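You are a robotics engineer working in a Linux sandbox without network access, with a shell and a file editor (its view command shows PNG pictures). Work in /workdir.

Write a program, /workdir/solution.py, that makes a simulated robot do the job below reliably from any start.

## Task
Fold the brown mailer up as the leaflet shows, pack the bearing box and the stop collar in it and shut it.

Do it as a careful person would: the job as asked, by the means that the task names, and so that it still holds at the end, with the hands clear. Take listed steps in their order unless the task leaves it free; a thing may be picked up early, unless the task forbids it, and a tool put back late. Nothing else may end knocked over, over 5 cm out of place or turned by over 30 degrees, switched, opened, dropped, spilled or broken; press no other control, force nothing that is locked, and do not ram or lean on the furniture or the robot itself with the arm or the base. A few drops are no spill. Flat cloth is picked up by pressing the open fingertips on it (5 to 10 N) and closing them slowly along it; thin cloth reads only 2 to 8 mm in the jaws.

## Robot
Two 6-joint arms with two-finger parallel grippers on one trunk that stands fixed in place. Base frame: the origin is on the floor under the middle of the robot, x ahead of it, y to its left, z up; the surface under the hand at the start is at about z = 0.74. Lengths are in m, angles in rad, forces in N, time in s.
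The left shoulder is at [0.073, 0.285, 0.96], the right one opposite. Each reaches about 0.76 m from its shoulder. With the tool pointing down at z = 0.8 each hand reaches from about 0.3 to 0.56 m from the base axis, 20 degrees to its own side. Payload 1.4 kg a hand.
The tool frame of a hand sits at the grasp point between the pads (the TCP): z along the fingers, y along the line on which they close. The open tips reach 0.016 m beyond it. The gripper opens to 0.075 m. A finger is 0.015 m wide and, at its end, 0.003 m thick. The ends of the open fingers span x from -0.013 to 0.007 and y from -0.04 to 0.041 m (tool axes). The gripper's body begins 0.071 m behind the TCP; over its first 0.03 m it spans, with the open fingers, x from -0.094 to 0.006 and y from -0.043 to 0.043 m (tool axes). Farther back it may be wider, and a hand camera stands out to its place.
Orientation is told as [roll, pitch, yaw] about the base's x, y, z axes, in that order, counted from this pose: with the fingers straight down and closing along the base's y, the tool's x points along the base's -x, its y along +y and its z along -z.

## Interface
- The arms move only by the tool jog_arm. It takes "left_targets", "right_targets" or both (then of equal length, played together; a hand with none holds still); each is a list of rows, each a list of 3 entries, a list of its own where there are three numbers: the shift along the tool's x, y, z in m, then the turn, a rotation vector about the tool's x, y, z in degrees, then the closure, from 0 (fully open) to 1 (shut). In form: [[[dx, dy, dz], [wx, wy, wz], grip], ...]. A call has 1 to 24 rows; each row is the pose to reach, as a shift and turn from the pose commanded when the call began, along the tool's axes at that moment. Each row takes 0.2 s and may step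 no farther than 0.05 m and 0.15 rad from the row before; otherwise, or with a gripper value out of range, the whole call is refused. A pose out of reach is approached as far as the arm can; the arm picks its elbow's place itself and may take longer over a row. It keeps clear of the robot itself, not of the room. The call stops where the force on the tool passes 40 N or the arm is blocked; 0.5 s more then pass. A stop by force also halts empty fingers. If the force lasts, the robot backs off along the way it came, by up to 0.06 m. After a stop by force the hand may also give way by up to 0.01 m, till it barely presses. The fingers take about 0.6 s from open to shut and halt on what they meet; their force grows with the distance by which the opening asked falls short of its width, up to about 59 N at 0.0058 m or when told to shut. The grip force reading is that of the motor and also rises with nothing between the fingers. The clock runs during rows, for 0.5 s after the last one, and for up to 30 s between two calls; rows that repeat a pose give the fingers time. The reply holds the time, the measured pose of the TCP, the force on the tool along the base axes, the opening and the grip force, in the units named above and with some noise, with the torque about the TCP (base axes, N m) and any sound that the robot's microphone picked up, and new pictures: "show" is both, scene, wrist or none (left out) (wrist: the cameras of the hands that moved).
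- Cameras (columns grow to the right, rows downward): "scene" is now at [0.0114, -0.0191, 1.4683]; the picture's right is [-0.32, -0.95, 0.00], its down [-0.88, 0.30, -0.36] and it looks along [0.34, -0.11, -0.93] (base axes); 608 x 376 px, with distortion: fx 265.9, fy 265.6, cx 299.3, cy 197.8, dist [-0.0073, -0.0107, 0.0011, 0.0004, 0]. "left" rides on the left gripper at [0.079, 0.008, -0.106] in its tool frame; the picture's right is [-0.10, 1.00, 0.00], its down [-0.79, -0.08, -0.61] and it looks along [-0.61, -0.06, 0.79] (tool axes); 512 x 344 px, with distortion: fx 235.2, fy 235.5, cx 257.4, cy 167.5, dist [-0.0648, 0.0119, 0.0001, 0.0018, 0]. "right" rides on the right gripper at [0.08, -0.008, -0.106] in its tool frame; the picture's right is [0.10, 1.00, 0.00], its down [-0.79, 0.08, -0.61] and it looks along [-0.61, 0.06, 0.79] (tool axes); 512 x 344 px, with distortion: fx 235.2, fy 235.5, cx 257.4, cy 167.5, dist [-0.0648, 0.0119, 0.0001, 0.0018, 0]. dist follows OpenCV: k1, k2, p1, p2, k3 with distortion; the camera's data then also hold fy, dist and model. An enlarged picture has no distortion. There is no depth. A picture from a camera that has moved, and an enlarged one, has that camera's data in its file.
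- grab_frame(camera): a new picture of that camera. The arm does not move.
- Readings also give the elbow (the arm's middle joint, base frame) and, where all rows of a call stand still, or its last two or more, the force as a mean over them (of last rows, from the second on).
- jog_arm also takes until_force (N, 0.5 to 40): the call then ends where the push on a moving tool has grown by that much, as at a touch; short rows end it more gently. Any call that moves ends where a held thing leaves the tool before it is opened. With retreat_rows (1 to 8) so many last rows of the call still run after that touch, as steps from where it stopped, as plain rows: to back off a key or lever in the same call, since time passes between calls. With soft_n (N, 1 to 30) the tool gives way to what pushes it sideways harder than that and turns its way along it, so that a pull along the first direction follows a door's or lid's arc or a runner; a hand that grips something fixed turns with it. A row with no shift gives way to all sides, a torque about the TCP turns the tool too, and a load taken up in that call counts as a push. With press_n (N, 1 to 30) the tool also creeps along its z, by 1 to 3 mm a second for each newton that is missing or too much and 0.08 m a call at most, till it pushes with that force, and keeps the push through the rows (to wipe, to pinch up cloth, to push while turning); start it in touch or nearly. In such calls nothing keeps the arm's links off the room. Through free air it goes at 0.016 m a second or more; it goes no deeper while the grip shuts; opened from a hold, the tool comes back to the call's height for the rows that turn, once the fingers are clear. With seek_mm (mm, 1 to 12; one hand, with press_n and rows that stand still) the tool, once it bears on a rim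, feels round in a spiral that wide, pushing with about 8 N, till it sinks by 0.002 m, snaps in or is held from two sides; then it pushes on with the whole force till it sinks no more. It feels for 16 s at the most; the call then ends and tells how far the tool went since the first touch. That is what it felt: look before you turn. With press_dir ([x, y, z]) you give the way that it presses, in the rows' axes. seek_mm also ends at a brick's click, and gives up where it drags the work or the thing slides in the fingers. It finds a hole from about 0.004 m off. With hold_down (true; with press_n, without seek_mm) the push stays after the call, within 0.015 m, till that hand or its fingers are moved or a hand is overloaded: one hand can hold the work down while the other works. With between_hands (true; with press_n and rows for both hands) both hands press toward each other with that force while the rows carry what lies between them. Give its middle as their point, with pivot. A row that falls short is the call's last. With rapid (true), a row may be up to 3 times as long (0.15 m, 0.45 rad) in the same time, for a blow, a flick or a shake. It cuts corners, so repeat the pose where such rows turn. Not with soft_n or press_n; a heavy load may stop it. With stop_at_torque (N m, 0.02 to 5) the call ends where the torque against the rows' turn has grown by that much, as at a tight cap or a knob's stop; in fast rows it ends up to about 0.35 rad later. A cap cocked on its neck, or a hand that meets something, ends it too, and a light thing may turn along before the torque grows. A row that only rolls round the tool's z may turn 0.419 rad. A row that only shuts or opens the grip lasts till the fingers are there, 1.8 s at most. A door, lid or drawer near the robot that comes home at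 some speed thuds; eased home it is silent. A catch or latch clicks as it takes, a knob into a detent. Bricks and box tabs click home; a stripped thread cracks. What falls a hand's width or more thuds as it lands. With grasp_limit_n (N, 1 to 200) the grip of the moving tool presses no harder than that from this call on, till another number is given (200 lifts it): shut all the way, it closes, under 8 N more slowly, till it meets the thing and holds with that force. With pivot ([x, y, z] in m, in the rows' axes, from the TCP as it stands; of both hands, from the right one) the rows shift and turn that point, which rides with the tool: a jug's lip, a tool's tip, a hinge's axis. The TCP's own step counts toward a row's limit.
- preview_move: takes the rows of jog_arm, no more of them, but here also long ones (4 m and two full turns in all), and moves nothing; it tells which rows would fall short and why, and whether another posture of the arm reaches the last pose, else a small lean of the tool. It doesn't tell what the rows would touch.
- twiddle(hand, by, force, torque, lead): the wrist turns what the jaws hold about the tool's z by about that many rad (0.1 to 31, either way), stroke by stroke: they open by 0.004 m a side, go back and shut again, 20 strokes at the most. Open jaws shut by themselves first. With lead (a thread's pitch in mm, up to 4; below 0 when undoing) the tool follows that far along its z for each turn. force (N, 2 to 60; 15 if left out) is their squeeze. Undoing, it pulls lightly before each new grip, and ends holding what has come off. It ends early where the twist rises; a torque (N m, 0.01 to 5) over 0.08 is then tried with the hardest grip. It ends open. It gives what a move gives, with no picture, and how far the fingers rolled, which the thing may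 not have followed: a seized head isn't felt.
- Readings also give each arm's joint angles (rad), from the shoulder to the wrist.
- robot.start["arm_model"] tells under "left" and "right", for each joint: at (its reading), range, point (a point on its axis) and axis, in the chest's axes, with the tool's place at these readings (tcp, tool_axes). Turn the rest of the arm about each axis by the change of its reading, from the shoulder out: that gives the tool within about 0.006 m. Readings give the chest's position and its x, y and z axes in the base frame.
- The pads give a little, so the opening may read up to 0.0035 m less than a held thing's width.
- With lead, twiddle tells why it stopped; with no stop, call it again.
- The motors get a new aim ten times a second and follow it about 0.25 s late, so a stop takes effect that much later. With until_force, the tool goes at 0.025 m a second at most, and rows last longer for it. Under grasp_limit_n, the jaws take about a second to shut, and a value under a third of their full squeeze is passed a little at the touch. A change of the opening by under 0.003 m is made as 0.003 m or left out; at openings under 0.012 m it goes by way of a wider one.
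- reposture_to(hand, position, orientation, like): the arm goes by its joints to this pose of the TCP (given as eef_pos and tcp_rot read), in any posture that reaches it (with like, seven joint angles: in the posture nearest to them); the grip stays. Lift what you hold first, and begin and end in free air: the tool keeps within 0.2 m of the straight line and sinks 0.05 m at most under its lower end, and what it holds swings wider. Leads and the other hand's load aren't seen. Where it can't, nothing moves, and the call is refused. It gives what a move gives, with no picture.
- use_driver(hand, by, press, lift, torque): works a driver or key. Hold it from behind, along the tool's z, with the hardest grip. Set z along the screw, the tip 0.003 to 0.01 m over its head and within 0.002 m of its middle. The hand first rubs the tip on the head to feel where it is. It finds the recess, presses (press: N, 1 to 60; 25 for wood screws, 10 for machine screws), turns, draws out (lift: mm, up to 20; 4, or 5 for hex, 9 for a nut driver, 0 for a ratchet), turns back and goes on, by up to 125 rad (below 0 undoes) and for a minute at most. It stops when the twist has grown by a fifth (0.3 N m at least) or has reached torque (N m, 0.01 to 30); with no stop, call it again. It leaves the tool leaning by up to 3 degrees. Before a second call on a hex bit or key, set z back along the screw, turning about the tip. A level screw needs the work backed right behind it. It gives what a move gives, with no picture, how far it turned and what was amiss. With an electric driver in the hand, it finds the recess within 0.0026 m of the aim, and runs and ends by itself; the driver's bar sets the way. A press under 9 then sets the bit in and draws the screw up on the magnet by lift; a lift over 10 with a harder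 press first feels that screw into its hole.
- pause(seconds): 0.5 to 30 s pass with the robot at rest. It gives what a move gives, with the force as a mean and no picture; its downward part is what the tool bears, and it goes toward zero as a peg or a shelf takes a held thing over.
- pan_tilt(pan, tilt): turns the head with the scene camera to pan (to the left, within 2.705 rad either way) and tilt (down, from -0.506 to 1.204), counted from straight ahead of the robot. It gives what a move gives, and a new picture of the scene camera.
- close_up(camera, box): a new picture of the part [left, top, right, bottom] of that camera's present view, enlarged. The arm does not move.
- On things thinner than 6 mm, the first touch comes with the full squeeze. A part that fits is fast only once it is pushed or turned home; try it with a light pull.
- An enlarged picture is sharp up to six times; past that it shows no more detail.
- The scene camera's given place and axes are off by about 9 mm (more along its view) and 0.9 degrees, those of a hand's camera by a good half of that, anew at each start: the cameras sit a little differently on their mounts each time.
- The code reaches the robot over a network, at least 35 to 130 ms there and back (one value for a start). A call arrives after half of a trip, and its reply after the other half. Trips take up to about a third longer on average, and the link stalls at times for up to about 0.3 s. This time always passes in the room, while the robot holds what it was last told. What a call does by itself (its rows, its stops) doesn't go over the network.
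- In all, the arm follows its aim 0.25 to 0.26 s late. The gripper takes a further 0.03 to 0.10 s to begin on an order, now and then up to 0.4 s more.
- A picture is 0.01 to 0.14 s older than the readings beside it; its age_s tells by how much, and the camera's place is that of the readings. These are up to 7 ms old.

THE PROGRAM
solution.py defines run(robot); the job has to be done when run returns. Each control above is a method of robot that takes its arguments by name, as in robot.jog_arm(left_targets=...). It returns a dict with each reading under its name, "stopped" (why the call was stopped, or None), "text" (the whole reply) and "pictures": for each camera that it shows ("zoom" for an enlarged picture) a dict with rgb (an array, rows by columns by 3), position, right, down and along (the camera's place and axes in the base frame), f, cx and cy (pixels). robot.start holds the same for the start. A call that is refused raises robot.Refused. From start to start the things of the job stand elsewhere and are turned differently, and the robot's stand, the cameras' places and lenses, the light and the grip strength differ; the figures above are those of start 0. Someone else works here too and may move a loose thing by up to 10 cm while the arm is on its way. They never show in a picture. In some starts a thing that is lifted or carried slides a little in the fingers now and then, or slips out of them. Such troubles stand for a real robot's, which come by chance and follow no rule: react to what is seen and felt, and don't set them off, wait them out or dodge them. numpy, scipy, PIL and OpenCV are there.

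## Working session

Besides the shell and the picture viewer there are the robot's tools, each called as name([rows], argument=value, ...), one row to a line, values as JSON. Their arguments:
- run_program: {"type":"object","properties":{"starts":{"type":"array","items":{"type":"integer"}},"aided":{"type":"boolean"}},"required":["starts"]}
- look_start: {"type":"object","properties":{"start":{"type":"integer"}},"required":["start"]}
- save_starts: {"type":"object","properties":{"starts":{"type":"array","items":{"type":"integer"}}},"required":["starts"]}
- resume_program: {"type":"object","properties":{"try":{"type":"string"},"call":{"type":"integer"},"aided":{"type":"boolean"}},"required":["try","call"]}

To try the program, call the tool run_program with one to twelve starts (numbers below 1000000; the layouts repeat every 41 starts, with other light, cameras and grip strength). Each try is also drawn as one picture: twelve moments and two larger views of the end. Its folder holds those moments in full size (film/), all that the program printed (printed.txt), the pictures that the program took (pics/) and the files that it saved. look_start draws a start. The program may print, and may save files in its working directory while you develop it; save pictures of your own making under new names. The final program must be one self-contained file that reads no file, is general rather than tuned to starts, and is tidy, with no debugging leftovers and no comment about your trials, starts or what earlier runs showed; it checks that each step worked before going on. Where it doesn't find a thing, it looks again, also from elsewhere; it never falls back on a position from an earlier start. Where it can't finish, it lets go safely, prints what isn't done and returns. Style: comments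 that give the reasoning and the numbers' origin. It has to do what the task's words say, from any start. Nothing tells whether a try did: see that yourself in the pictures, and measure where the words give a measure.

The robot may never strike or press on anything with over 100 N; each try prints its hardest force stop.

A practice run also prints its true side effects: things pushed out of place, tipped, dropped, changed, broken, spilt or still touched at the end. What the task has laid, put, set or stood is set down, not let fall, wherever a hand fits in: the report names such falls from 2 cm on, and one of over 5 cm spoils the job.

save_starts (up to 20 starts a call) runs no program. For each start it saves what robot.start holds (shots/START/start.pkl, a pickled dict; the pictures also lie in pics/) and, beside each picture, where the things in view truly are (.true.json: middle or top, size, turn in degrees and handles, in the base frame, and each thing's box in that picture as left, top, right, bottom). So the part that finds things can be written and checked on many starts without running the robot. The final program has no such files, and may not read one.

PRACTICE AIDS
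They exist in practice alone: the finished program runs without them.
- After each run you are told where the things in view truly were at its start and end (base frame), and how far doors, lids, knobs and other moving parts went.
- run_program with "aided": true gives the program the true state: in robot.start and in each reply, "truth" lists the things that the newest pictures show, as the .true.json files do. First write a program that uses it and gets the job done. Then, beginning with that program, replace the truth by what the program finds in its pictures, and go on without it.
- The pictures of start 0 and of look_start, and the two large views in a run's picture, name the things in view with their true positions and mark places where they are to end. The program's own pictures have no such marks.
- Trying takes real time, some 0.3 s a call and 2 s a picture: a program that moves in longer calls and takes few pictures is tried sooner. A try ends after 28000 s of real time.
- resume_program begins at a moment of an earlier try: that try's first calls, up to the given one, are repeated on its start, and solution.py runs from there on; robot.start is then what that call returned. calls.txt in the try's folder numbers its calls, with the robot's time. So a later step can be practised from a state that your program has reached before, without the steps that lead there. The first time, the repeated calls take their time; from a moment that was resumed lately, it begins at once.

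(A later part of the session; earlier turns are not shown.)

View /workdir/v/m.png

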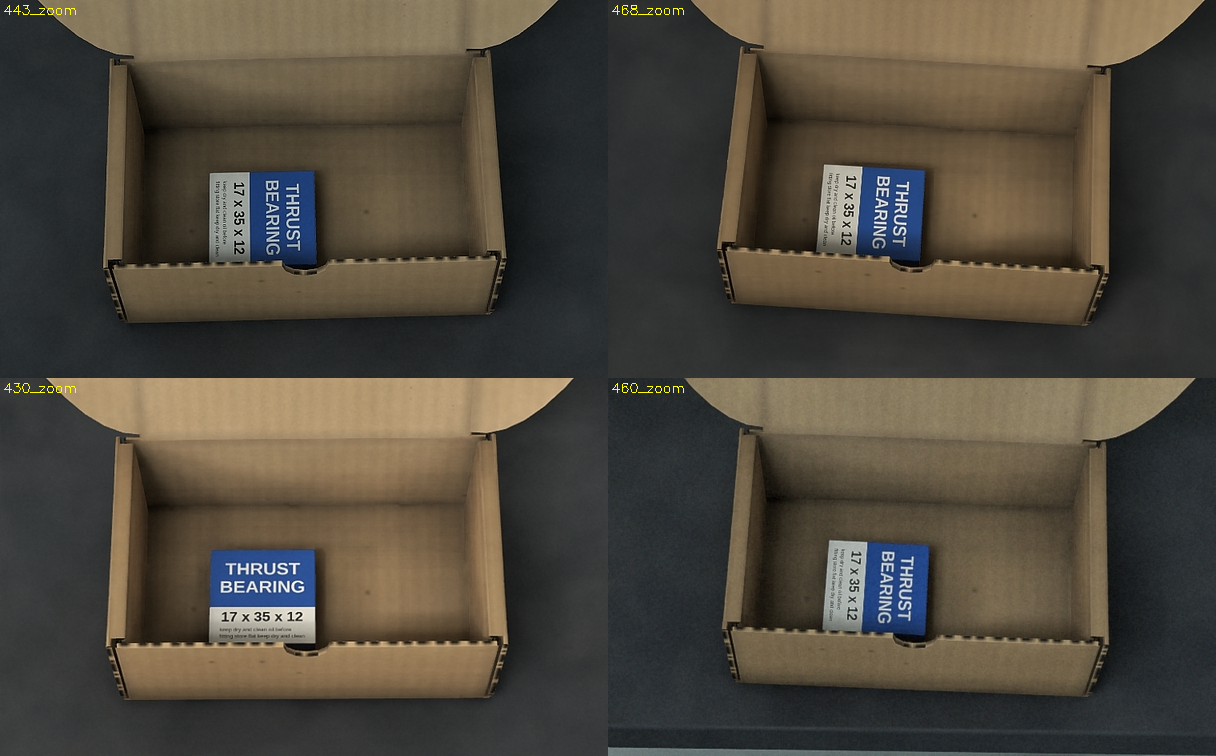

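```bash
cd /workdir && sed -n 1,125p src/d_vision.py
```

```text
from c_mailer import *  #DEV


# ---------------------------------------------------------------- pictures

BROWN = 0.08        # half the card's warmth


def white_balance(rgb):
    """Gains that take out a camera's colour cast. The foot of each view shows the grey robot."""
    foot = rgb[int(0.75 * len(rgb)):].reshape(-1, 3).astype(np.float32) + 1
    foot = foot[foot.max(1) < 245]
    return 1 / np.median(foot / foot.mean(1, keepdims=True), 0)


class Picture:
    """A picture with its lens, the pose that the robot tells for it, and what the robot hides."""

    def __init__(self, data, gains):
        self.rgb = data['rgb'].astype(np.float32) * gains
        self.size = self.rgb.shape[:2]
        self.focal = vec(data['f'], data.get('fy') or data['f'])
        self.centre = vec(data['cx'], data['cy'])
        self.lens = np.array(data['dist'] if data.get('dist') is not None else np.zeros(5), float)
        axes = Rotation.from_matrix(np.column_stack([data['right'], data['down'], data['along']]))
        self.told = pose(axes.as_matrix(), 1000 * np.asarray(data['position']))
        self.pose = self.told
        self.hidden = np.zeros(self.size, np.uint8)
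        # Red less blue tells card from bench, robot and leaflet, and mixes linearly at an edge.
        self.brown = cv2.GaussianBlur(self.rgb[..., 0] - self.rgb[..., 2], (0, 0), 0.6)

    def pixels(self, points):
        """Projects points given in the camera's axes; those far out of view stay just outside."""
        xy = points[:, :2] / np.maximum(points[:, 2:], 5)
        xy /= np.maximum(np.linalg.norm(xy, axis=1, keepdims=True) / 1.8, 1)
        (x, y), (k1, k2, p1, p2, k3) = xy.T, self.lens
        r = x * x + y * y
        skew = np.column_stack([2 * p1 * x * y + p2 * (r + 2 * x * x), p1 * (r + 2 * y * y) + 2 * p2 * x * y])
        return self.centre + self.focal * (xy * (1 + k1 * r + k2 * r * r + k3 * r ** 3)[:, None] + skew)

    def project(self, points):
        return self.pixels(apply(inverse(self.pose), points))

    def lookup(self, image, pixels, outside):
        i = np.round(pixels).astype(int)
        inside = (i >= 3).all(1) & (i[:, 0] < self.size[1] - 3) & (i[:, 1] < self.size[0] - 3)
        return np.where(inside, image[np.clip(i[:, 1], 0, self.size[0] - 1),
                                      np.clip(i[:, 0], 0, self.size[1] - 1)], outside)

    def hide(self, solids, margin):
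        """Marks where these parts of the robot stand in the picture."""
        self.hidden[:] = 0
        for solid in solids:
            points = apply(inverse(self.pose), solid)
            if points[:, 2].min() > 15:
                cv2.fillConvexPoly(self.hidden, cv2.convexHull(self.pixels(points).astype(np.int32)), 1)
        self.hidden = cv2.dilate(self.hidden, np.ones((2 * margin + 1, 2 * margin + 1), np.uint8))

    def from_above(self, grid, height):
        """Colours at the grid's cells on a level plane, and which of them are in sight."""
        pixels = self.project(np.column_stack([grid.points, np.full(len(grid.points), TABLE + height)]))
        seen = self.lookup(self.hidden, pixels, 1).reshape(grid.shape) == 0
        pixels = pixels.astype(np.float32).reshape(*grid.shape, 2)
        return cv2.remap(cv2.GaussianBlur(self.rgb, (0, 0), 0.6), pixels, None, cv2.INTER_LINEAR), seen


class Grid:
    """Cells on the bench; the first index runs along the base's x, the second along its y."""

    def __init__(self, low, high, step):
        self.low, self.step = np.asarray(low, float), step
        x, y = np.meshgrid(*(np.arange(a, b, step) for a, b in zip(low, high)), indexing='ij')
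        self.shape, self.points = x.shape, np.column_stack([x.ravel(), y.ravel()])

    def point(self, index):
        return self.low + self.step * np.asarray(index)

    def index(self, point):
        return (np.asarray(point)[..., :2] - self.low) / self.step

    def lookup(self, image, points):
        i = np.clip(np.round(self.index(points)).astype(int), 0, np.array(self.shape) - 1)
        return image[i[..., 0], i[..., 1]]

    def distance(self, mask):
        """How far each cell lies outside the mask; below zero inside it."""
        mask = (mask > 0).astype(np.uint8)
        outside, inside = (np.minimum(cv2.distanceTransform(m, cv2.DIST_L2, 5), 1000) for m in (1 - mask, mask))
        return self.step * (outside - inside)

    def fill(self, outlines):
        mask = np.zeros(self.shape, np.uint8)
        for outline in outlines:
            cv2.fillPoly(mask, [np.round(8 * self.index(outline)[:, ::-1]).astype(np.int32)], 1, shift=3)
        return mask


def warmth(rgb):
    """About 0.15 for card, 0.45 for brass, 0 for grey things and -0.35 for the bearing box's blue."""
    return (rgb[..., 0] - rgb[..., 2]) / (rgb.sum(-1) + 15)


def footprint(place, angles):
    """Outlines of all panels as seen from straight above."""
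    return [apply(on_table(place) @ T, RINGS[name]) for name, T in panel_poses(angles).items()]


def match_mailer(picture, angles, centre, reach, yaws):
    """Best place of the mailer within reach of centre, and the share of it that is seen brown."""
    eye, step = picture.pose[:3, 3], 4

    def cast(yaw):      # the outlines as the camera sees them against the bench
        return [(eye + (ring - eye) * (TABLE + CARD - eye[2]) / (ring[:, 2:] - eye[2]))[:, :2] - centre
                for ring in footprint((*centre, yaw), angles)]

    radius = step * (int(np.linalg.norm(np.vstack(cast(yaws[0]) + cast(yaws[-1])), axis=1).max()) // step + 6)
    grid = Grid(centre - reach - radius, centre + reach + radius + 1, step)
    rgb, seen = picture.from_above(grid, CARD)
    votes = np.where(warmth(rgb) > BROWN, 1, -0.5).astype(np.float32) * seen
    stencil, best = Grid((-radius, -radius), (radius + 1, radius + 1), step), (-1, None)
    for yaw in yaws:
        mask = stencil.fill(cast(yaw))
        weights = 2 * mask.astype(np.float32) - cv2.dilate(mask, np.ones((9, 9), np.uint8))
        scores = cv2.matchTemplate(votes, weights, cv2.TM_CCORR) / mask.sum()
        if scores.max() > best[0]:
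```

```bash
cd /workdir && grep -A22 "before pack" runs/082_start3/log.txt | sed 's/| .* M\[/M[/' | cut -c1-200 | head -24; grep -E "^(plan|room|make room)" runs/082_start3/log.txt | tail -n 6; for s in 1 7 8; do echo "== $s"; grep -E "^(plan|room|make room|calibrated)" runs/082_start$s/log.txt | tr -s ' '| tail -n 12 | cut -c1-150; grep -A22 "before lift_back" runs/082_start$s/log.txt | tr -s ' ' | cut -c1-190 | head -n 16; done
```

```text
SAVED 381 before pack 701s
packed? bearing box False -383 158 [0.553, 0.32, 0.749]
grasp bearing box left [559.64 321.1   89.67] -0.32694063550059127 20 36 [0.553, 0.32, 0.749]
  item bearing box [558.5 321.9  89.9] miss 0.9 36
385 705s down l [-385.9  162.3    9.4] e[-2.  2.  3.] F[-0.9  0.1  0.2] w75.0 M[361, -42, 741] -96.0
386 708s grip l [-385.8  161.2    7.2] e[-2.  1.  1.] F[ 0.3 -0.7  0.1] w53.7 M[361, -42, 741] -96.0
STOP 387 stopped in row 14 (left hand): the held thing left the tool; the commanded pose is now the measured one
MISSED stow stopped in row 14 (left hand): the held thing left the tool; the commanded pose is now the measured one
locate () [362.6 -43.  -96. ] moved [ 0.1  0.1 -0.1] 180 0.83 iou 0.82 M[361, -42, 741] -96.0
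packed? bearing box False -383 157 [0.449, 0.139, 0.749]
  item bearing box [450.6 136.5  -3.6] miss 1.1 36
locate () [362.5 -43.  -96. ] moved [-0.1  0.   0. ] 185 0.85 iou 0.821 M[361, -42, 741] -96.0
packed? bearing box False -188 69 [0.449, 0.139, 0.749]
grasp bearing box left [450.62 136.48  -3.65] -3.645923890292579 20 6 [0.449, 0.139, 0.749]
  item bearing box [453.7 139.3  -3.5] miss 1.1 36
401 726s down l [-190.3   77.8    9.6] e[1. 3. 4.] F[ 0.8  1.  -1. ] w74.7 M[340, -77, 771] -82.0 tilt 32
402 729s grip l [-191.1   75.6    7.9] e[-0.  1.  2.] F[0.2 0.2 0.7] w53.5 M[369, -73, 793] -82.0 tilt 68
403 732s over l [-26.5 -17.2  98.7] e[-1. -3. -0.] F[-0.1 -1.  -1.1] w53.5 M[355, -152, 793] -62.0 tilt 68
404 734s carried l [-27.3  -3.5  21.5] e[-2. -2.  0.] F[-1.8 -1.8 -1. ] w53.5 M[361, -177, 793] -57.0 tilt 68
405 735s set l [-24.4  -2.4   7.8] e[ 1. -1.  3.] F[-0.9 -2.6  2.7] w53.5 M[362, -180, 793] -57.0 tilt 68
locate () [366.  -48.5 -95.6] moved [ 3.5 -5.5  0.4] 5 0.02 iou 0.331 M[363, -186, 793] -56.0 tilt 68
searched [ 398.5  -106.99 -128.01] 0.5308728354031835
locate () [ 401.   -97.8 -128.7] moved [ 2.5  9.2 -0.7] 38 0.17 iou 0.539 M[363, -186, 793] -56.0 tilt 68
room ('side_wall', 'left') 28
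room ('press_home', 'left') 90
room ('side_wall', 'right') 17
room ('press_home', 'right') 89
make room -116 [360. -45. -96.] 15
room ('fold_wing', 'left') 17
== 1
calibrated 33 [ 281.2 -17.3 -105.28] [-0. 0.5 0.7 3.3 0.5 0.4] [ 0.3 0.6 0.7 0.3 0.2 -2.7]
plan right ('lift_back', 'right') [ 300. -15. -106.] 30 1 1
plan right ('lift_front', 'right') [450. -15. -92.] 18 12 1
plan right ('fold_wing', 'left') [410. -15. -92.] 20 3 0
plan left ('lift_back', 'left') [320. -30. -90.] 33 1 1
plan left ('lift_front', 'left') [440. 45. -84.] 20 5 1
plan left ('ear_in', 'left', 'front') [460. 45. -90.] 38 7 1
plan left ('fold_wing', 'right') [400. -15. -92.] 19 3 0
room ('lift_back', 'right') 11
SAVED 50 before lift_back 89s
52 touch cop -39 F [-0.7 0.1 -6.7] tips [ 62.4 187.3 7.9] [136.9 187.7 4. ] w74.6 g 0.0 | M[280, -18, 741] -105.0
53 down cop -17 F [ -8.4 4.2 -19.8] tips [ 61.9 189. 5.9] [136.1 189.3 2.7] w74.2 g 0.0 | M[280, -18, 742] -105.0
54 down cop -11 F [ -8.8 3.2 -23.1] tips [ 62.5 189.1 5.9] [136.6 189.4 2.9] w74.2 g 0.1 | M[280, -18, 742] -105.0
55 closed cop 31 F [ -8.8 -0.8 -23.3] tips [ 65.7 188.8 4.2] [138.7 189. 2.4] w73.0 g 10.3 | M[280, -18, 742] -105.0
56 tilted cop 30 F [ -6.7 -10.8 -18.2] tips [ 69.9 189.7 7.8] [124.1 189.9 38.7] w62.4 g 6.7 | RLW=39 M[280, -18, 742] -105.0
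 > 62 left hand out of reach, approached as far as the arm can: row 5 (row 5: the arm would meet the robot's body; short by 0.008 m and 0.035 rad)
MISSED lift_back a pose was out of reach
locate ('back',) [ 274.7 -10.7 -105.3 -0. ] moved [-6.5 6.3 -0. ] 155 0.89 iou 0.984 | RLW=16 M[274, -11, 742] -105.0
NOT DONE ('lift_back', 'right') {'back': 0} | RLW=16 M[274, -11, 742] -105.0
Traceback (most recent call last):
 File "solution.py", line 6, in run
 j.prepare(); j.work(); log('FINISHED')
 ~~~~~~^^
 File "/workdir/src/l_run.py", line 175, in work
 self.fold(self.scripts[k:])
== 7
plan right ('lift_front', 'right') [ 460. 75. -106.] 32 1 1
plan right ('fold_back', 'right') [ 410. -30. -100.] 16 4 1
plan right ('ear_in', 'right', 'front') [460. -45. -90.] 38 7 1
plan right ('fold_wing', 'left') [390. 15. -88.] 19 3 0
plan left ('lift_back', 'left') [440. 120. -74.] 14 5 3
plan left ('ear_in', 'right', 'back') [430. 45. -98.] 31 2 1
plan left ('ear_in', 'right', 'front') [430. 30. -84.] 30 6 1
plan left ('fold_wing', 'right') [390. 15. -88.] 19 3 0
make room -327 [440. 120. -74.] 14
make room 8 [440. 120. -74.] 14
make room -12 [440. 120. -74.] 14
room ('lift_back', 'left') 9
SAVED 73 before lift_back 144s
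75 touch cop 52 F [-0.4 -0.6 -2.9] tips [-136. 188.8 6.2] [-61.3 189.1 10.1] w74.8 g 0.0 | M[436, 117, 742] -73.0
76 down cop 27 F [ -9.7 -3.8 -22.2] tips [-134.9 191.2 7.1] [-60.4 190.5 8. ] w74.5 g 0.0 | M[436, 117, 742] -73.0
77 down cop -8 F [ -9.4 0.1 -24.4] tips [-137.3 190.6 7. ] [-62.8 190. 6.6] w74.5 g 0.2 | M[436, 117, 742] -73.0
78 closed cop -14 F [ -9.2 0.1 -23.8] tips [-135.5 190.5 7.4] [-62.7 189.8 6.9] w72.8 g 5.8 | M[436, 117, 742] -73.0
REACH 79 left -1.9 [-16. 78. 30. 62. -40. -21.]
79 tilted cop -2 F [ -5.6 5.7 -17. ] tips [-69.5 190.3 8.4] [-69.5 190.3 8.4] w0.0 g 41.1 | M[436, 121, 742] -73.0
REACH 80 left -0.9 [-16. 78. 31. 62. -40. -21.]
REACH 81 left -1.6 [-16. 77. 30. 64. -41. -20.]
85 172s hold r [14.2 -6.9 10.9] e[-4. 1. 1.] F[ 3.6 -1.6 21.9] w0.0 | M[438, 123, 741] -73.0
NEAR 86 {'table left': 10}
86 175s under l [-57.7 187.4 19.9] e[ 8. 1. 12.] F[-0.4 3.2 -0.8] w0.0 | M[438, 123, 741] -73.0
87 177s bend 25 f2.0 l [-64.5 172.6 57.1] e[ 4. -4. 6.] F[-0.3 1.4 -0.6] w0.0 | M[438, 123, 741] -73.0
88 178s bend 40 f1.0 l [-65.2 153.4 84.5] e[ 3. -3. 1.] F[-0.5 1.3 0.4] w0.0 | M[438, 123, 741] -73.0
89 180s bend 55 f0.5 l [-67.9 128.6 103.7] e[ 0. -4. -3.] F[-0. -0.5 -0.5] w0.0 | M[438, 123, 741] -73.0
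90 181s bend 69 f0.1 l [-68.9 101.1 118. ] e[-1. -1. -5.] F[-0.1 0. -0.7] w0.0 | M[438, 123, 741] -73.0
== 8
calibrated 46 [ 383.33 -192.58 -69.53] [ 0.8 0.3 1. 7.3 -0.4 2.1] [-0.3 0.1 0.6 -0.4 1. -1. ]
plan right ('lift_back', 'right') [ 360. -120. -100.] 30 1 1
plan right ('lift_front', 'right') [450. -45. -96.] 30 5 1
plan right ('ear_in', 'right', 'front') [460. -45. -90.] 38 7 1
plan right ('fold_wing', 'left') [380. 15. -88.] 23 3 0
plan left ('lift_back', 'left') [440. 90. -65.] 19 2 2
plan left ('fold_back', 'left') [460. 0. -90.] 31 11 1
plan left ('fold_wing', 'right') [380. 15. -88.] 24 3 0
make room -276 [440. 90. -65.] 19
make room 16 [440. 90. -65.] 19
room ('lift_back', 'left') 14
SAVED 74 before lift_back 147s
76 touch cop 32 F [-0.1 -0.3 -3.2] tips [-137.2 189.1 7.1] [-62.3 189.3 10.9] w75.0 g 0.1 | M[436, 84, 742] -66.0
STOP 77 stopped in row 14 (left hand): the arm was blocked (hand on something outside); the commanded pose is now the measured one
MISSED lift_back stopped in row 14 (left hand): the arm was blocked (hand on something outside); the commanded pose is now the measured one
REACH 78 right -2.9 [16. 16. 73. 90. 0. 15.]
 > 78 right hand out of reach, approached as far as the arm can: row 6 (row 6: joint 4 at its end (1 is at the shoulder); short by 0.013 m and 0.0 rad)
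locate ('back',) [440.7 86.6 -65.8 0.2] moved [ 0.7 1. -0.3] 221 0.88 iou 0.934 | M[437, 84, 742] -66.0
NOT DONE ('lift_back', 'left') {'back': 0} | M[437, 84, 742] -66.0
Traceback (most recent call last):
 File "solution.py", line 6, in run
 j.prepare(); j.work(); log('FINISHED')
 ~~~~~~^^
 File "/workdir/src/l_run.py", line 175, in work
 self.fold(self.scripts[k:])
 ~~~~~~~~~^^^^^^^^^^^^^^^^^^
 File "/workdir/src/l_run.py", line 137, in fold
```

```bash
cd /workdir && cat lg; for s in 0 3 4 5 6 9 14; do echo "== $s"; grep -E "^(DONE|NOT DONE) \('(ear_in|stand)" runs/082_start$s/log.txt | tr -s ' ' | sed "s/[',()]//g; s/ M\[.*//" | cut -c1-170; done
```

```text
#!/bin/bash
# lg RUN_START from_pattern [n]: log from the last match of the pattern
f=/workdir/runs/$1/log.txt; n=$(grep -n -E "$2" $f | tail -1 | cut -d: -f1); tail -n +${n:-1} $f | tr -s ' ' | sed 's/\[ /[/g; s/ \]/]/g; s/\. / /g; s/\.\]/]/g' | sed -E 's/ [A-Za-z]+=-?[012]\b//g; s/ ([LR][IO]W|[LR]WT)=(8[6-9]|9[0-3])//g' | grep -v -E "${X:-^NOTHING}" | head -${3:-40} | cut -c1-${W:-200}
== 0
DONE ear_in left back {left back ear: 79 front: 91 back: 84} | LBE=77 LFE=-39 LLW=18 LWT=1 RBE=-45 RFE=-39
DONE ear_in right back {right back ear: 77 front: 91 back: 84} | LBE=77 LFE=-39 LLW=18 RBE=76 RFE=-39
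DONE ear_in left front {left front ear: 85 front: 80 back: 84} | LBE=77 LFE=88 LIW=1 LLW=18 LWT=1 RBE=76 RFE=-39
DONE ear_in right front {right front ear: 85 front: 96 back: 84} | LBE=77 LFE=88 LLW=18 RBE=76 RFE=84
DONE stand_walls right {front: 99 back: 91} | LBE=77 LFE=88 LLW=18 RBE=76 RFE=83
== 3
DONE ear_in right back {right back ear: 75 front: 93 back: 87} | LBE=-45 LFE=-37 RBE=76 RFE=-37 RLW=17
DONE ear_in left back {left back ear: 80 front: 93 back: 84} | LBE=78 LFE=-37 RBE=76 RFE=-37 RLW=17
DONE ear_in right front {right front ear: 85 front: 83 back: 84} | LBE=78 LFE=-37 RBE=76 RFE=84 RLW=17
DONE ear_in left front {left front ear: 85 front: 89 back: 84} | LBE=78 LFE=87 RBE=76 RFE=84 RLW=17
DONE stand_walls left {front: 93 back: 93} | LBE=78 LFE=84 RBE=75 RFE=84 RLW=17
== 4
DONE ear_in right back {right back ear: 78 front: 93 back: 88} | LBE=-45 LFE=-38 RBE=78 RFE=-38 RLW=19
DONE ear_in left back {left back ear: 79 front: 93 back: 86} | LBE=78 LFE=-38 RBE=78 RFE=-38 RLW=19
DONE ear_in right front {right front ear: 85 front: 84 back: 85} | LBE=78 LFE=-38 RBE=78 RFE=82 RLW=19 RWT=1
DONE ear_in left front {left front ear: 85 front: 94 back: 85} | LBE=78 LFE=86 RBE=78 RFE=82 RLW=19
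DONE stand_walls left {front: 97 back: 93} | LBE=78 LFE=84 RBE=77 RFE=82 RLW=19
== 5
DONE ear_in right back {right back ear: 78 front: 93 back: 87} | LFE=-37 RBE=78 RFE=-37 RLW=19 RWT=1 TF=-1
DONE ear_in left back {left back ear: 82 front: 94 back: 83} | LBE=79 LFE=-37 RBE=78 RFE=-37 RLW=19
DONE ear_in right front {right front ear: 85 front: 87 back: 83} | LBE=79 LFE=-37 RBE=78 RFE=81 RLW=19
DONE ear_in left front {left front ear: 85 front: 102 back: 83} | LBE=79 LFE=85 RBE=78 RFE=81 RLW=19
DONE stand_walls left {front: 102 back: 93} | LBE=79 LFE=84 RBE=78 RFE=81 RLW=19
== 6
DONE ear_in right back {right back ear: 78 front: 93 back: 85} | FW=94 LFE=-38 LLW=-1 RBE=78 RFE=-38 RIW=1 RLW=21 RWT=1
DONE ear_in left back {left back ear: 79 front: 92 back: 84} | LBE=77 LFE=-38 LLW=-1 RBE=77 RFE=-38 RLW=21
DONE ear_in right front {right front ear: 85 front: 92 back: 84} | LBE=77 LFE=-38 LLW=-1 RBE=77 RFE=5 RIW=1 RLW=21 RWT=1
DONE ear_in left front {left front ear: 85 front: 92 back: 84} | LBE=77 LFE=82 LIW=1 LLW=-1 LWT=1 RBE=77 RFE=4 RLW=21
DONE stand_walls left {front: 103 back: 92} | LBE=77 LFE=82 LLW=-1 RBE=77 RFE=4 RLW=21
== 9
DONE ear_in right back {right back ear: 78 front: 89 back: 87} | LBE=-44 LFE=-39 LLW=-1 RBE=78 RFE=-39 RLW=21
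DONE ear_in left back {left back ear: 79 front: 90 back: 84} | LBE=78 LFE=-39 LLW=-1 RBE=78 RFE=-39 RLW=21
DONE ear_in right front {right front ear: 85 front: 81 back: 84} | LBE=78 LFE=-39 LLW=-1 RBE=78 RFE=82 RIW=1 RLW=21 RWT=1
DONE ear_in left front {left front ear: 85 front: 92 back: 84} | LBE=78 LFE=88 LLW=-1 RBE=78 RFE=82 RLW=21
DONE stand_walls left {front: 94 back: 94} | LBE=78 LFE=84 LLW=-1 RBE=78 RFE=82 RLW=21
== 14
DONE ear_in right back {right back ear: 80 front: 92 back: 86} | LFE=-39 lid=-26 RBE=80 RFE=-39 RLW=19 RWT=1
DONE ear_in left back {left back ear: 81 front: 91 back: 81} | LBE=79 LFE=-39 RBE=80 RFE=-39 RLW=19
DONE ear_in right front {right front ear: 85 front: 82 back: 81} | LBE=79 LFE=-39 RBE=80 RFE=82 RLW=19 RWT=1
DONE ear_in left front {left front ear: 85 front: 91 back: 81} | LBE=79 LFE=85 RBE=80 RFE=82 RLW=19
DONE stand_walls left {front: 95 back: 93} | LBE=79 LFE=83 RBE=80 RFE=82 RLW=19
```

```bash
cd /workdir && grep -A200 "before stand_walls" runs/082_start0/log.txt | tr -s ' ' | sed 's/\[ /[/g; s/ M\[.*//; s/LLW=[-0-9]* //; s/LBE=[-0-9]* //; s/LFE=[-0-9]* //'  | cut -c1-170 | head -n 42
```

```text
SAVED 240 before stand_walls 453s
243 460s ear held r [92. 37.7 53.5] e[-5. 6. 7.] F[0.2 -0.1 0.5] w2.5 | BW=87 FW=80 lid=-25 RBE=81 RFE=84 TF=-1
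244 463s stood r [91.4 32.5 47. ] e[-5. 10. 6.] F[0.1 1.1 6.7] w3.1 | BW=92 FW=80 lid=-25 RBE=79 RFE=84 TF=-1
249 472s ear held r [91.7 -27.3 48.1] e[-1. -1. 4.] F[0.3 -0.5 0.4] w2.5 | BW=92 FW=80 lid=-25 RBE=76 RFE=84 TF=-1
250 474s stood r [92.1 -22.8 46. ] e[-1. -1. 5.] F[0.7 -1.3 5.6] w2.5 | BW=92 FW=86 lid=-25 RBE=76 RFE=83 TF=-1
locate ('front', 'back') [442.5 23.9 -88.1 98.6 90.9] moved [2.7 4.1 1.5] 239 0.93 iou 0.884 | RBE=76 RFE=83
DONE ('stand_walls', 'right') {'front': 99, 'back': 91} | RBE=76 RFE=83
room ('side_wall', 'right') 86
SAVED 254 before side_wall 478s
256 touch cop -30 F [-0.8 0.4 -6.1] tips [164.3 -25.9 5.9] [229.3 -25.9 2.7] w65.1 g 0.0 | BW=92 FW=86 lid=-25 RBE=76 RFE=83
257 down cop -2 F [-8. 2.2 -23.2] tips [164.8 -24.8 6.1] [229.6 -24.8 3.6] w64.8 g 0.1 | BW=92 FW=86 lid=-25 RBE=76 RFE=83
258 down cop 9 F [-8.1 0.9 -24.1] tips [164.9 -24.4 6.4] [229.6 -24.3 4.2] w64.8 g 0.0 | BW=92 FW=86 lid=-25 RBE=76 RFE=83
259 closed cop 8 F [-8. 0.7 -23.9] tips [165.8 -24.9 6. ] [228.6 -24.8 3.8] w62.9 g 6.1 | BW=92 FW=86 lid=-25 RBE=76 RFE=83
260 tilted cop 43 F [-5.3 -12. -18.9] tips [166.3 -25.7 8.4] [219.9 -25.4 38.3] w61.4 g 7.4 | BW=92 FW=86 lid=-25 RBE=76 RFE=83 RIW=30
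266 504s hold l [-32.6 10.1 6.9] e[3. 1. 1.] F[-2.5 -0.7 20.7] w0.0 | BW=92 FW=86 lid=-25 RBE=76 RIW=9
267 506s under r [219.7 -5.2 2.5] e[9. 3. 1.] F[3.6 0.4 1.2] w0.0 | BW=92 FW=86 lid=-25 RFE=83 RIW=10
268 508s bend 14 f1.2 r [205.7 -7.4 44.5] e[1. 1. 1.] F[0.7 0.7 -0.6] w0.0 | BW=90 FW=86 lid=-25 RBE=76 RFE=83 RIW=18 ROW=13 RWT=6
269 509s bend 28 f1.2 r [188.4 -7.4 72.7] e[1. 1. 1.] F[0.6 1.4 -0.7] w0.0 | BW=87 FW=86 lid=-25 RBE=78 RFE=83 RIW=20 ROW=26 RWT=8
270 510s bend 42 f1.2 r [168.1 -6.5 91.8] e[1. 1. 1.] F[1.8 1.5 -1.3] w0.0 | BW=85 FW=86 RBE=80 RFE=83 RIW=21 ROW=40 RWT=9
271 512s bend 57 f1.3 r [142.1 -8. 105.4] e[-1. 0. 2.] F[0.9 0.4 -0.6] w12.1 | BW=83 FW=86 RBE=82 RFE=84 RIW=21 ROW=55 RWT=8
272 514s bend 71 f1.1 r [114.6 -8.5 110. ] e[-0. -0. -0.] F[0.4 0.7 -0.1] w29.5 | BW=83 FW=86 RBE=86 RFE=87 RIW=20 ROW=70 RWT=8
273 515s bend 85 f1.1 r [88.8 -8.6 111.7] e[0. -1. 2.] F[1.2 0.8 1.2] w44.3 | BW=83 FW=86 RBE=88 RFE=89 RIW=19 ROW=85 RWT=8
274 517s bend 98 f1.2 r [64.7 -10.6 106.6] e[1. -3. 3.] F[2.3 -1.4 1.7] w55.5 | BW=83 FW=86 RBE=90 RFE=90 RIW=27 ROW=90 RWT=14
275 518s bend 37 f1.5 r [57.7 -8.3 101.7] e[-0. 2. 3.] F[1.4 0.8 0.6] w61.7 | BW=83 FW=86 RBE=90 RFE=90 RIW=30 ROW=90 RWT=21
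276 519s bend 46 f1.8 r [50.8 -8.8 97.3] e[-0. 4. 5.] F[0.7 0.8 1.4] w64.5 | BW=83 FW=86 RBE=90 RFE=90 RIW=32 ROW=90 RWT=28
277 520s bend 53 f2.4 r [47.4 -9. 91.6] e[1. 5. 5.] F[0.2 0.8 1. ] w64.5 | BW=83 FW=86 RBE=90 RFE=90 RIW=32 ROW=90 RWT=35
278 521s bend 60 f3.1 r [46.3 -10.8 85.2] e[-0. 5. 2.] F[-0.2 1.8 1.9] w61.7 | BW=83 FW=86 RBE=90 RFE=90 RIW=33 ROW=90 RWT=42
279 522s bend 77 f3.4 r [47.6 -14.8 77.1] e[1. 2. -2.] F[-1. 0.7 1. ] w58.9 | BW=83 FW=86 RBE=90 RFE=90 RIW=33 ROW=90 RWT=51
280 523s bend 95 f3.1 r [51.7 -16.5 67.6] e[3. 4. -3.] F[-0.3 1.5 1.3] w52.1 | BW=83 FW=86 RBE=89 RFE=89 RIW=34 ROW=89 RWT=64
281 524s bend 112 f2.8 r [56.1 -18.4 58.1] e[5. 2. -0.] F[-0.8 -0.2 1.5] w49.3 | BW=83 FW=86 RBE=89 RFE=89 RIW=34 ROW=86 RWT=77
282 526s bend 123 f2.5 r [60.2 -16.4 52.2] e[5. 4. 4.] F[0.4 0.4 2.7] w41.8 | BW=83 FW=86 RBE=89 RFE=89 RIW=42 ROW=86 RWT=81
283 527s bend 133 f2.6 r [62.7 -16.8 47. ] e[5. 3. 3.] F[-0.5 0.6 1.6] w38.7 | BW=84 FW=86 lid=-25 RBE=89 RFE=89 RIW=45 ROW=88 RWT=85
284 528s low r [71.7 -16.4 9.6] e[4. -0. 1.] F[-0.3 0.7 1.5] w31.0 | BW=84 FW=86 lid=-25 RBE=90 RFE=89 RIW=72 ROW=89 RWT=91
285 531s shut 30 r [88. -19.2 8.8] e[4. -3. -1.] F[1.2 -1.1 1.7] w8.7 | BW=84 FW=86 lid=-25 RBE=90 RFE=90 RIW=110 ROW=90 RWT=70
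289 537s push 8 clicks 0 r [92.4 -16.2 18.3] e[0. 2. 1.] F[0.1 -0.4 7.6] w8.7 | BW=84 FW=86 lid=-25 RBE=90 RFE=90 RIW=110 ROW=90 RWT=70
290 539s push 14 clicks 0 r [93.2 -15.2 18.8] e[1. 1. 1.] F[0.6 -1.4 13.7] w8.7 | BW=84 FW=86 lid=-25 RBE=90 RFE=90 RIW=110 ROW=90 RWT=70
291 541s push 20 clicks 0 r [94. -15.1 18.8] e[1. 0. 0.] F[0.5 -3.2 19.1] w8.7 | BW=84 FW=86 lid=-25 RBE=90 RFE=90 RIW=110 ROW=90 RWT=70
locate ('right outer', 'lid') [443.3 22.9 -87.9 93. -31.3] moved [0.8 -0.9 0.2] 175 0.67 iou 0.836 | RBE=82 RFE=84 RIW=65 ROW=51 RWT=47
locate ('right outer', 'lid') [443.3 23. -87.9 50.1 -31.2] moved [0.8 -0.9 0.2] 206 0.8 iou 0.883 | RBE=82 RFE=84 RIW=65 ROW=51 RWT=47
NOT DONE ('side_wall', 'right') {'right outer': 50, 'lid': -31} | RBE=82 RFE=84 RIW=65 ROW=51 RWT=47
Traceback (most recent call last):
 File "solution.py", line 6, in run
```

```bash
cd /workdir && for s in 3 4 5 6 9 14; do echo "== $s"; grep -A400 "before stand_walls" runs/082_start$s/log.txt | grep -E "stood| under | low | shut | push | top clicks" | tr -s ' ' | sed -E 's/\[ /[/g; s/ M\[.*//; s/[LR]LW=[-0-9]* //g; s/ (lid|TF)=[-0-9]*//g; s/^[0-9]+ [0-9]+s //; s/ e\[[^]]*\]//; s/ F\[[^]]*\]//; s/ [LR][BF]E=(89|90)//g; s/ [LR]OW=90//g'  | cut -c1-130 ; done
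```

```text
== 3
stood l [-91.4 30. 44.4] w3.0 | BW=92 FW=82 LBE=82 LFE=87 RBE=76 RFE=84
stood l [-91.5 -23.5 42.5] w2.5 | BW=92 FW=88 LBE=78 LFE=84 RBE=75 RFE=84
under l [-221.4 -3.1 1.5] w0.0 | BW=92 FW=88 LFE=84 LIW=10 RBE=75 RFE=84 RLW=17
low l [-71.6 -13.6 9.5] w31.2 | BW=85 FW=88 LIW=68 LOW=89 LWT=95 RBE=75 RFE=84
shut 30 l [-88.1 -15. 9.6] w8.8 | BW=85 FW=88 LIW=107 LWT=73 RBE=75 RFE=84
push 8 clicks 0 l [-94.6 -15.8 17.3] w8.8 | BW=85 FW=88 LIW=103 LWT=77 RBE=75 RFE=84
push 14 clicks 0 l [-94. -14.8 18. ] w8.8 | BW=85 FW=88 LIW=103 LWT=77 RBE=75 RFE=84
push 20 clicks 0 l [-94.5 -14.5 17.9] w8.8 | BW=85 FW=88 LIW=103 LWT=77 RBE=75 RFE=84
top clicks 2 l [-88.9 -7.4 68.4] w0.0 | BW=88 FW=88 LIW=92 LWT=88 RBE=75 RFE=84
under r [220.1 -4.2 2.3] w0.0 | BW=88 FW=88 LIW=91 LWT=88 RIW=8 RWT=-1
low r [68.9 -15.6 9.5] w31.0 | BW=88 FW=88 LIW=91 LWT=88 RIW=63 ROW=89 RWT=98
shut 30 r [87. -17.1 10.2] w8.5 | BW=88 FW=88 LIW=91 LWT=88 RIW=110 RWT=70
push 8 clicks 0 r [91.8 -16.6 16.5] w8.5 | BW=88 FW=88 LIW=91 LWT=88 RIW=108 RWT=72
push 14 clicks 0 r [91.8 -15.8 15.6] w8.5 | BW=88 FW=88 LIW=91 LWT=88 RIW=108 RWT=72
push 20 clicks 0 r [90.5 -13.8 16.6] w8.5 | BW=88 FW=88 LIW=91 LWT=88 RIW=108 RWT=72
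top clicks 2 r [88.4 -7.8 65.3] w0.0 | BW=89 FW=89 LIW=91 LWT=88 RIW=92 RWT=88
== 4
stood l [-89.5 26.9 44.5] w2.7 | BW=92 FW=82 LBE=81 LFE=86 RBE=77 RFE=82
stood l [-93. -24.7 42.2] w2.3 | BW=92 FW=88 LBE=78 LFE=84 RBE=77 RFE=82
under l [-221.1 -3.3 4. ] w0.0 | BW=92 FW=88 LFE=84 LIW=9 RBE=77 RFE=82 RLW=19
low l [-70.9 -17.1 10. ] w30.8 | BW=86 FW=87 LIW=66 LOW=89 LWT=96 RBE=77 RFE=82
shut 30 l [-87.7 -16.3 12. ] w8.6 | BW=86 FW=87 LIW=111 LWT=70 RBE=77 RFE=82
push 8 clicks 0 l [-92.4 -16.8 16.7] w8.6 | BW=86 FW=87 LIW=109 LWT=71 RBE=77 RFE=82
push 14 clicks 0 l [-91.5 -14.4 17. ] w8.6 | BW=86 FW=87 LIW=109 LWT=71 RBE=77 RFE=82
push 20 clicks 0 l [-90. -14.1 16.6] w8.6 | BW=86 FW=87 LIW=109 LWT=71 RBE=77 RFE=82
top clicks 2 l [-86.2 -7.3 64.9] w0.0 | BW=88 FW=88 LIW=91 LWT=89 RBE=77 RFE=82
under r [219.6 -3. 3.5] w0.0 | BW=88 FW=88 LIW=91 LWT=88 RIW=8 RWT=-1
low r [68.1 -17.6 12.6] w30.8 | BW=88 FW=88 LIW=91 LWT=88 RIW=63 ROW=89 RWT=98
shut 30 r [85.1 -17.7 13.5] w9.0 | BW=88 FW=88 LIW=91 LWT=88 RIW=108 RWT=72
push 8 clicks 0 r [90.1 -17.3 19.2] w9.0 | BW=88 FW=88 LIW=91 LWT=88 RIW=102 RWT=78
push 14 clicks 0 r [89.6 -14.5 20. ] w9.0 | BW=88 FW=88 LIW=91 LWT=88 RIW=102 RWT=78
push 20 clicks 0 r [89. -15.6 19. ] w9.0 | BW=88 FW=88 LIW=91 LWT=88 RIW=102 RWT=78
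top clicks 2 r [86.5 -5.9 65.5] w0.0 | BW=89 FW=89 LIW=91 LWT=88 RIW=91 RWT=88
== 5
stood l [-89.4 28.9 44.2] w2.6 | BW=92 FW=82 LBE=84 LFE=84 RBE=78 RFE=81
stood l [-93.5 -24.5 41. ] w2.6 | BW=92 FW=88 LBE=79 LFE=84 RBE=78 RFE=81
under l [-220.1 -5.3 1.3] w0.0 | BW=92 FW=88 LBE=79 LIW=9 RBE=78 RFE=81 RLW=19
low l [-70.6 -15.4 10.1] w31.0 | BW=86 FW=88 LIW=64 LOW=89 LWT=97 RBE=78 RFE=81
shut 30 l [-87.3 -17.4 10.8] w8.6 | BW=86 FW=87 LIW=110 LWT=70 RBE=78 RFE=81
push 8 clicks 0 l [-92.2 -16.5 19.6] w10.2 | BW=86 FW=87 LIW=109 LWT=69 RBE=78 RFE=81
push 14 clicks 0 l [-91.9 -15.4 14.3] w10.2 | BW=86 FW=87 LIW=110 LWT=69 RBE=78 RFE=81
push 20 clicks 0 l [-91.9 -17.1 4.4] w8.9 | BW=86 FW=87 LIW=106 LWT=74 RBE=78 RFE=81
top clicks 2 l [-87.9 -6.5 65.7] w0.0 | BW=88 FW=88 LIW=92 LWT=88 RBE=78 RFE=81
under r [219.2 -4.2 3.4] w0.0 | BW=88 FW=88 LIW=92 LWT=87 RIW=8
low r [68.8 -18. 10.3] w31.0 | BW=88 FW=88 LIW=92 LWT=87 RIW=65 ROW=89 RWT=96
shut 30 r [84.6 -17.2 11.7] w8.6 | BW=87 FW=88 LIW=92 LWT=87 RIW=109 RWT=71
push 8 clicks 0 r [89.8 -16.9 16.8] w8.9 | BW=88 FW=88 LIW=92 LWT=87 RIW=104 RWT=76
push 14 clicks 0 r [88.3 -15.7 16.7] w8.9 | BW=88 FW=88 LIW=92 LWT=87 RIW=104 RWT=76
push 20 clicks 0 r [87.4 -15. 16.2] w8.9 | BW=88 FW=88 LIW=92 LWT=87 RIW=104 RWT=76
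top clicks 2 r [86. -7.7 63.4] w0.0 | BW=89 FW=89 LIW=92 LWT=87 RIW=92 RWT=88
== 6
stood l [-91.4 31.2 43.8] w2.9 | BW=92 FW=84 LBE=82 LFE=82 RBE=77
stood l [-93. -23.7 42.8] w2.5 | BW=91 FW=90 LBE=77 LFE=83 RBE=77 RFE=4
under l [-217.9 -6.4 0.8] w0.0 | BW=91 FW=90 LFE=82 LIW=11 RBE=77 RFE=4 RLW=21
low l [-72.6 -16.9 7.8] w30.7 | BW=84 FW=87 LIW=73 LOW=89 LWT=91 RBE=77 RFE=4
shut 30 l [-88.9 -17.8 8.1] w8.5 | BW=84 FW=87 LIW=110 LWT=70 RBE=77 RFE=4
push 8 clicks 0 l [-94.6 -16.8 19.9] w9.2 | BW=84 FW=86 LIW=109 LWT=72 RBE=77 RFE=4
push 14 clicks 0 l [-94.9 -16.4 16.7] w9.2 | BW=84 FW=86 LIW=101 LWT=79 RBE=77 RFE=4
push 20 clicks 2 l [-95.3 -14.7 5.9] w9.2 | BW=88 FW=88 LIW=100 LWT=80 RBE=77 RFE=4
top clicks 2 l [-88.5 -8.4 68.1] w0.0 | BW=88 FW=88 LIW=86 LWT=94 RBE=77
under r [214.6 -7.8 1.4] w0.0 | BW=88 FW=90 LIW=86 LWT=93 RBE=77
low r [83. -21.7 4.7] w30.0 | BW=88 FW=89 LIW=87 LWT=93 RBE=77 RFE=2
shut 30 r [86.4 -16.7 7.7] w0.0 | BW=88 FW=89 LIW=87 LWT=93 RBE=77 RFE=2
push 8 clicks 0 r [98.1 -27.6 9.7] w0.0 | BW=88 FW=89 LIW=87 LWT=93 RBE=77 RFE=-2
push 14 clicks 0 r [98.5 -27.1 4.7] w0.0 | BW=88 FW=88 LIW=87 LWT=93 RBE=77 RFE=-12
push 20 clicks 0 r [98.9 -25.6 5. ] w0.0 | BW=88 FW=88 LIW=87 LWT=93 RBE=77 RFE=-12
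== 9
stood l [-89.3 27.3 42.4] w3.0 | BW=92 FW=82 LBE=81 LFE=88 RBE=78 RFE=82
stood l [-94.3 -25.3 41.3] w2.5 | BW=92 FW=88 LBE=78 LFE=84 RBE=78 RFE=82
under l [-216.2 -5.1 2.1] w0.0 | BW=92 FW=88 LBE=78 LIW=10 RBE=78 RFE=82 RLW=21
low l [-69.5 -16.2 10.1] w31.2 | BW=85 FW=87 LIW=68 LOW=89 LWT=94 RBE=78 RFE=82
shut 30 l [-84.6 -15.7 11.3] w8.7 | BW=85 FW=87 LIW=107 LWT=74 RBE=78 RFE=82
push 8 clicks 0 l [-92.3 -17.5 14.2] w8.7 | BW=85 FW=87 LIW=104 LWT=76 RBE=78 RFE=82
push 14 clicks 0 l [-90. -15.6 15.4] w8.7 | BW=85 FW=87 LIW=104 LWT=76 RBE=78 RFE=82
push 20 clicks 0 l [-89.5 -15.6 15.4] w8.7 | BW=85 FW=87 LIW=104 LWT=76 RBE=78 RFE=82
top clicks 2 l [-89.1 -6.5 67.2] w0.0 | BW=88 FW=88 LIW=92 LWT=89 RBE=78 RFE=82
under r [221.9 -3.9 3. ] w0.0 | BW=88 FW=88 LIW=91 LWT=88 RIW=8 RWT=-1
low r [70.6 -18.4 10.7] w31.5 | BW=88 FW=88 LIW=91 LWT=88 RIW=63 ROW=89 RWT=98
shut 30 r [89. -19.3 10.6] w8.6 | BW=88 FW=88 LIW=91 LWT=88 RIW=110 RWT=71
push 8 clicks 0 r [92.6 -16.6 18.2] w8.9 | BW=88 FW=88 LIW=91 LWT=88 RIW=108 RWT=73
push 14 clicks 0 r [93.2 -16.2 18.1] w8.9 | BW=88 FW=88 LIW=91 LWT=88 RIW=107 RWT=73
push 20 clicks 0 r [91.7 -14.4 18.3] w8.9 | BW=88 FW=88 LIW=91 LWT=88 RIW=105 RWT=75
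top clicks 2 r [86.9 -6.9 66. ] w0.0 | BW=89 FW=89 LIW=91 LWT=88 RIW=92 RWT=88
== 14
stood l [-89.9 31.4 44.6] w2.6 | BW=92 FW=82 LBE=84 LFE=85 RBE=80 RFE=82
stood l [-91.6 -22.4 43.7] w2.6 | BW=92 FW=87 LBE=79 LFE=83 RBE=80 RFE=82
under l [-217.8 -5.4 2.9] w0.0 | BW=92 FW=87 LBE=79 LIW=9 RBE=80 RFE=82 RLW=19
low l [-70.3 -16.2 10.1] w31.2 | BW=86 FW=87 LIW=64 LOW=89 LWT=97 RBE=80 RFE=82
shut 30 l [-87.9 -16.4 11.2] w8.6 | BW=86 FW=87 LIW=110 LWT=70 RBE=80 RFE=81
push 8 clicks 0 l [-94.2 -15.6 18.1] w8.6 | BW=86 FW=87 LIW=109 LWT=72 RBE=80 RFE=81
push 14 clicks 0 l [-92.9 -13.7 19.6] w8.6 | BW=86 FW=87 LIW=109 LWT=72 RBE=80 RFE=81
push 20 clicks 0 l [-93.8 -15. 18.6] w8.6 | BW=86 FW=87 LIW=108 LWT=72 RBE=80 RFE=81
top clicks 2 l [-89. -6.8 69.3] w0.0 | BW=88 FW=88 LIW=92 LWT=88 RBE=80 RFE=81
under r [221.1 -4.9 1. ] w0.0 | BW=88 FW=88 LIW=92 LWT=87 RIW=8 RWT=-1
low r [70.7 -17. 9.4] w31.2 | BW=88 FW=88 LIW=92 LWT=87 RIW=63 ROW=89 RWT=98
shut 30 r [88.4 -17. 10.5] w8.6 | BW=88 FW=88 LIW=92 LWT=87 RIW=110 RWT=70
push 8 clicks 0 r [92.9 -16. 17.6] w8.6 | BW=88 FW=88 LIW=92 LWT=87 RIW=107 RWT=73
push 14 clicks 0 r [92.7 -14.2 17.4] w8.6 | BW=88 FW=88 LIW=92 LWT=87 RIW=107 RWT=73
push 20 clicks 0 r [93.5 -15.5 16.8] w8.6 | BW=88 FW=88 LIW=92 LWT=87 RIW=107 RWT=73
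top clicks 2 r [87.5 -6.6 64.5] w0.0 | BW=89 FW=89 LIW=93 LWT=87 RIW=91 RWT=90
```

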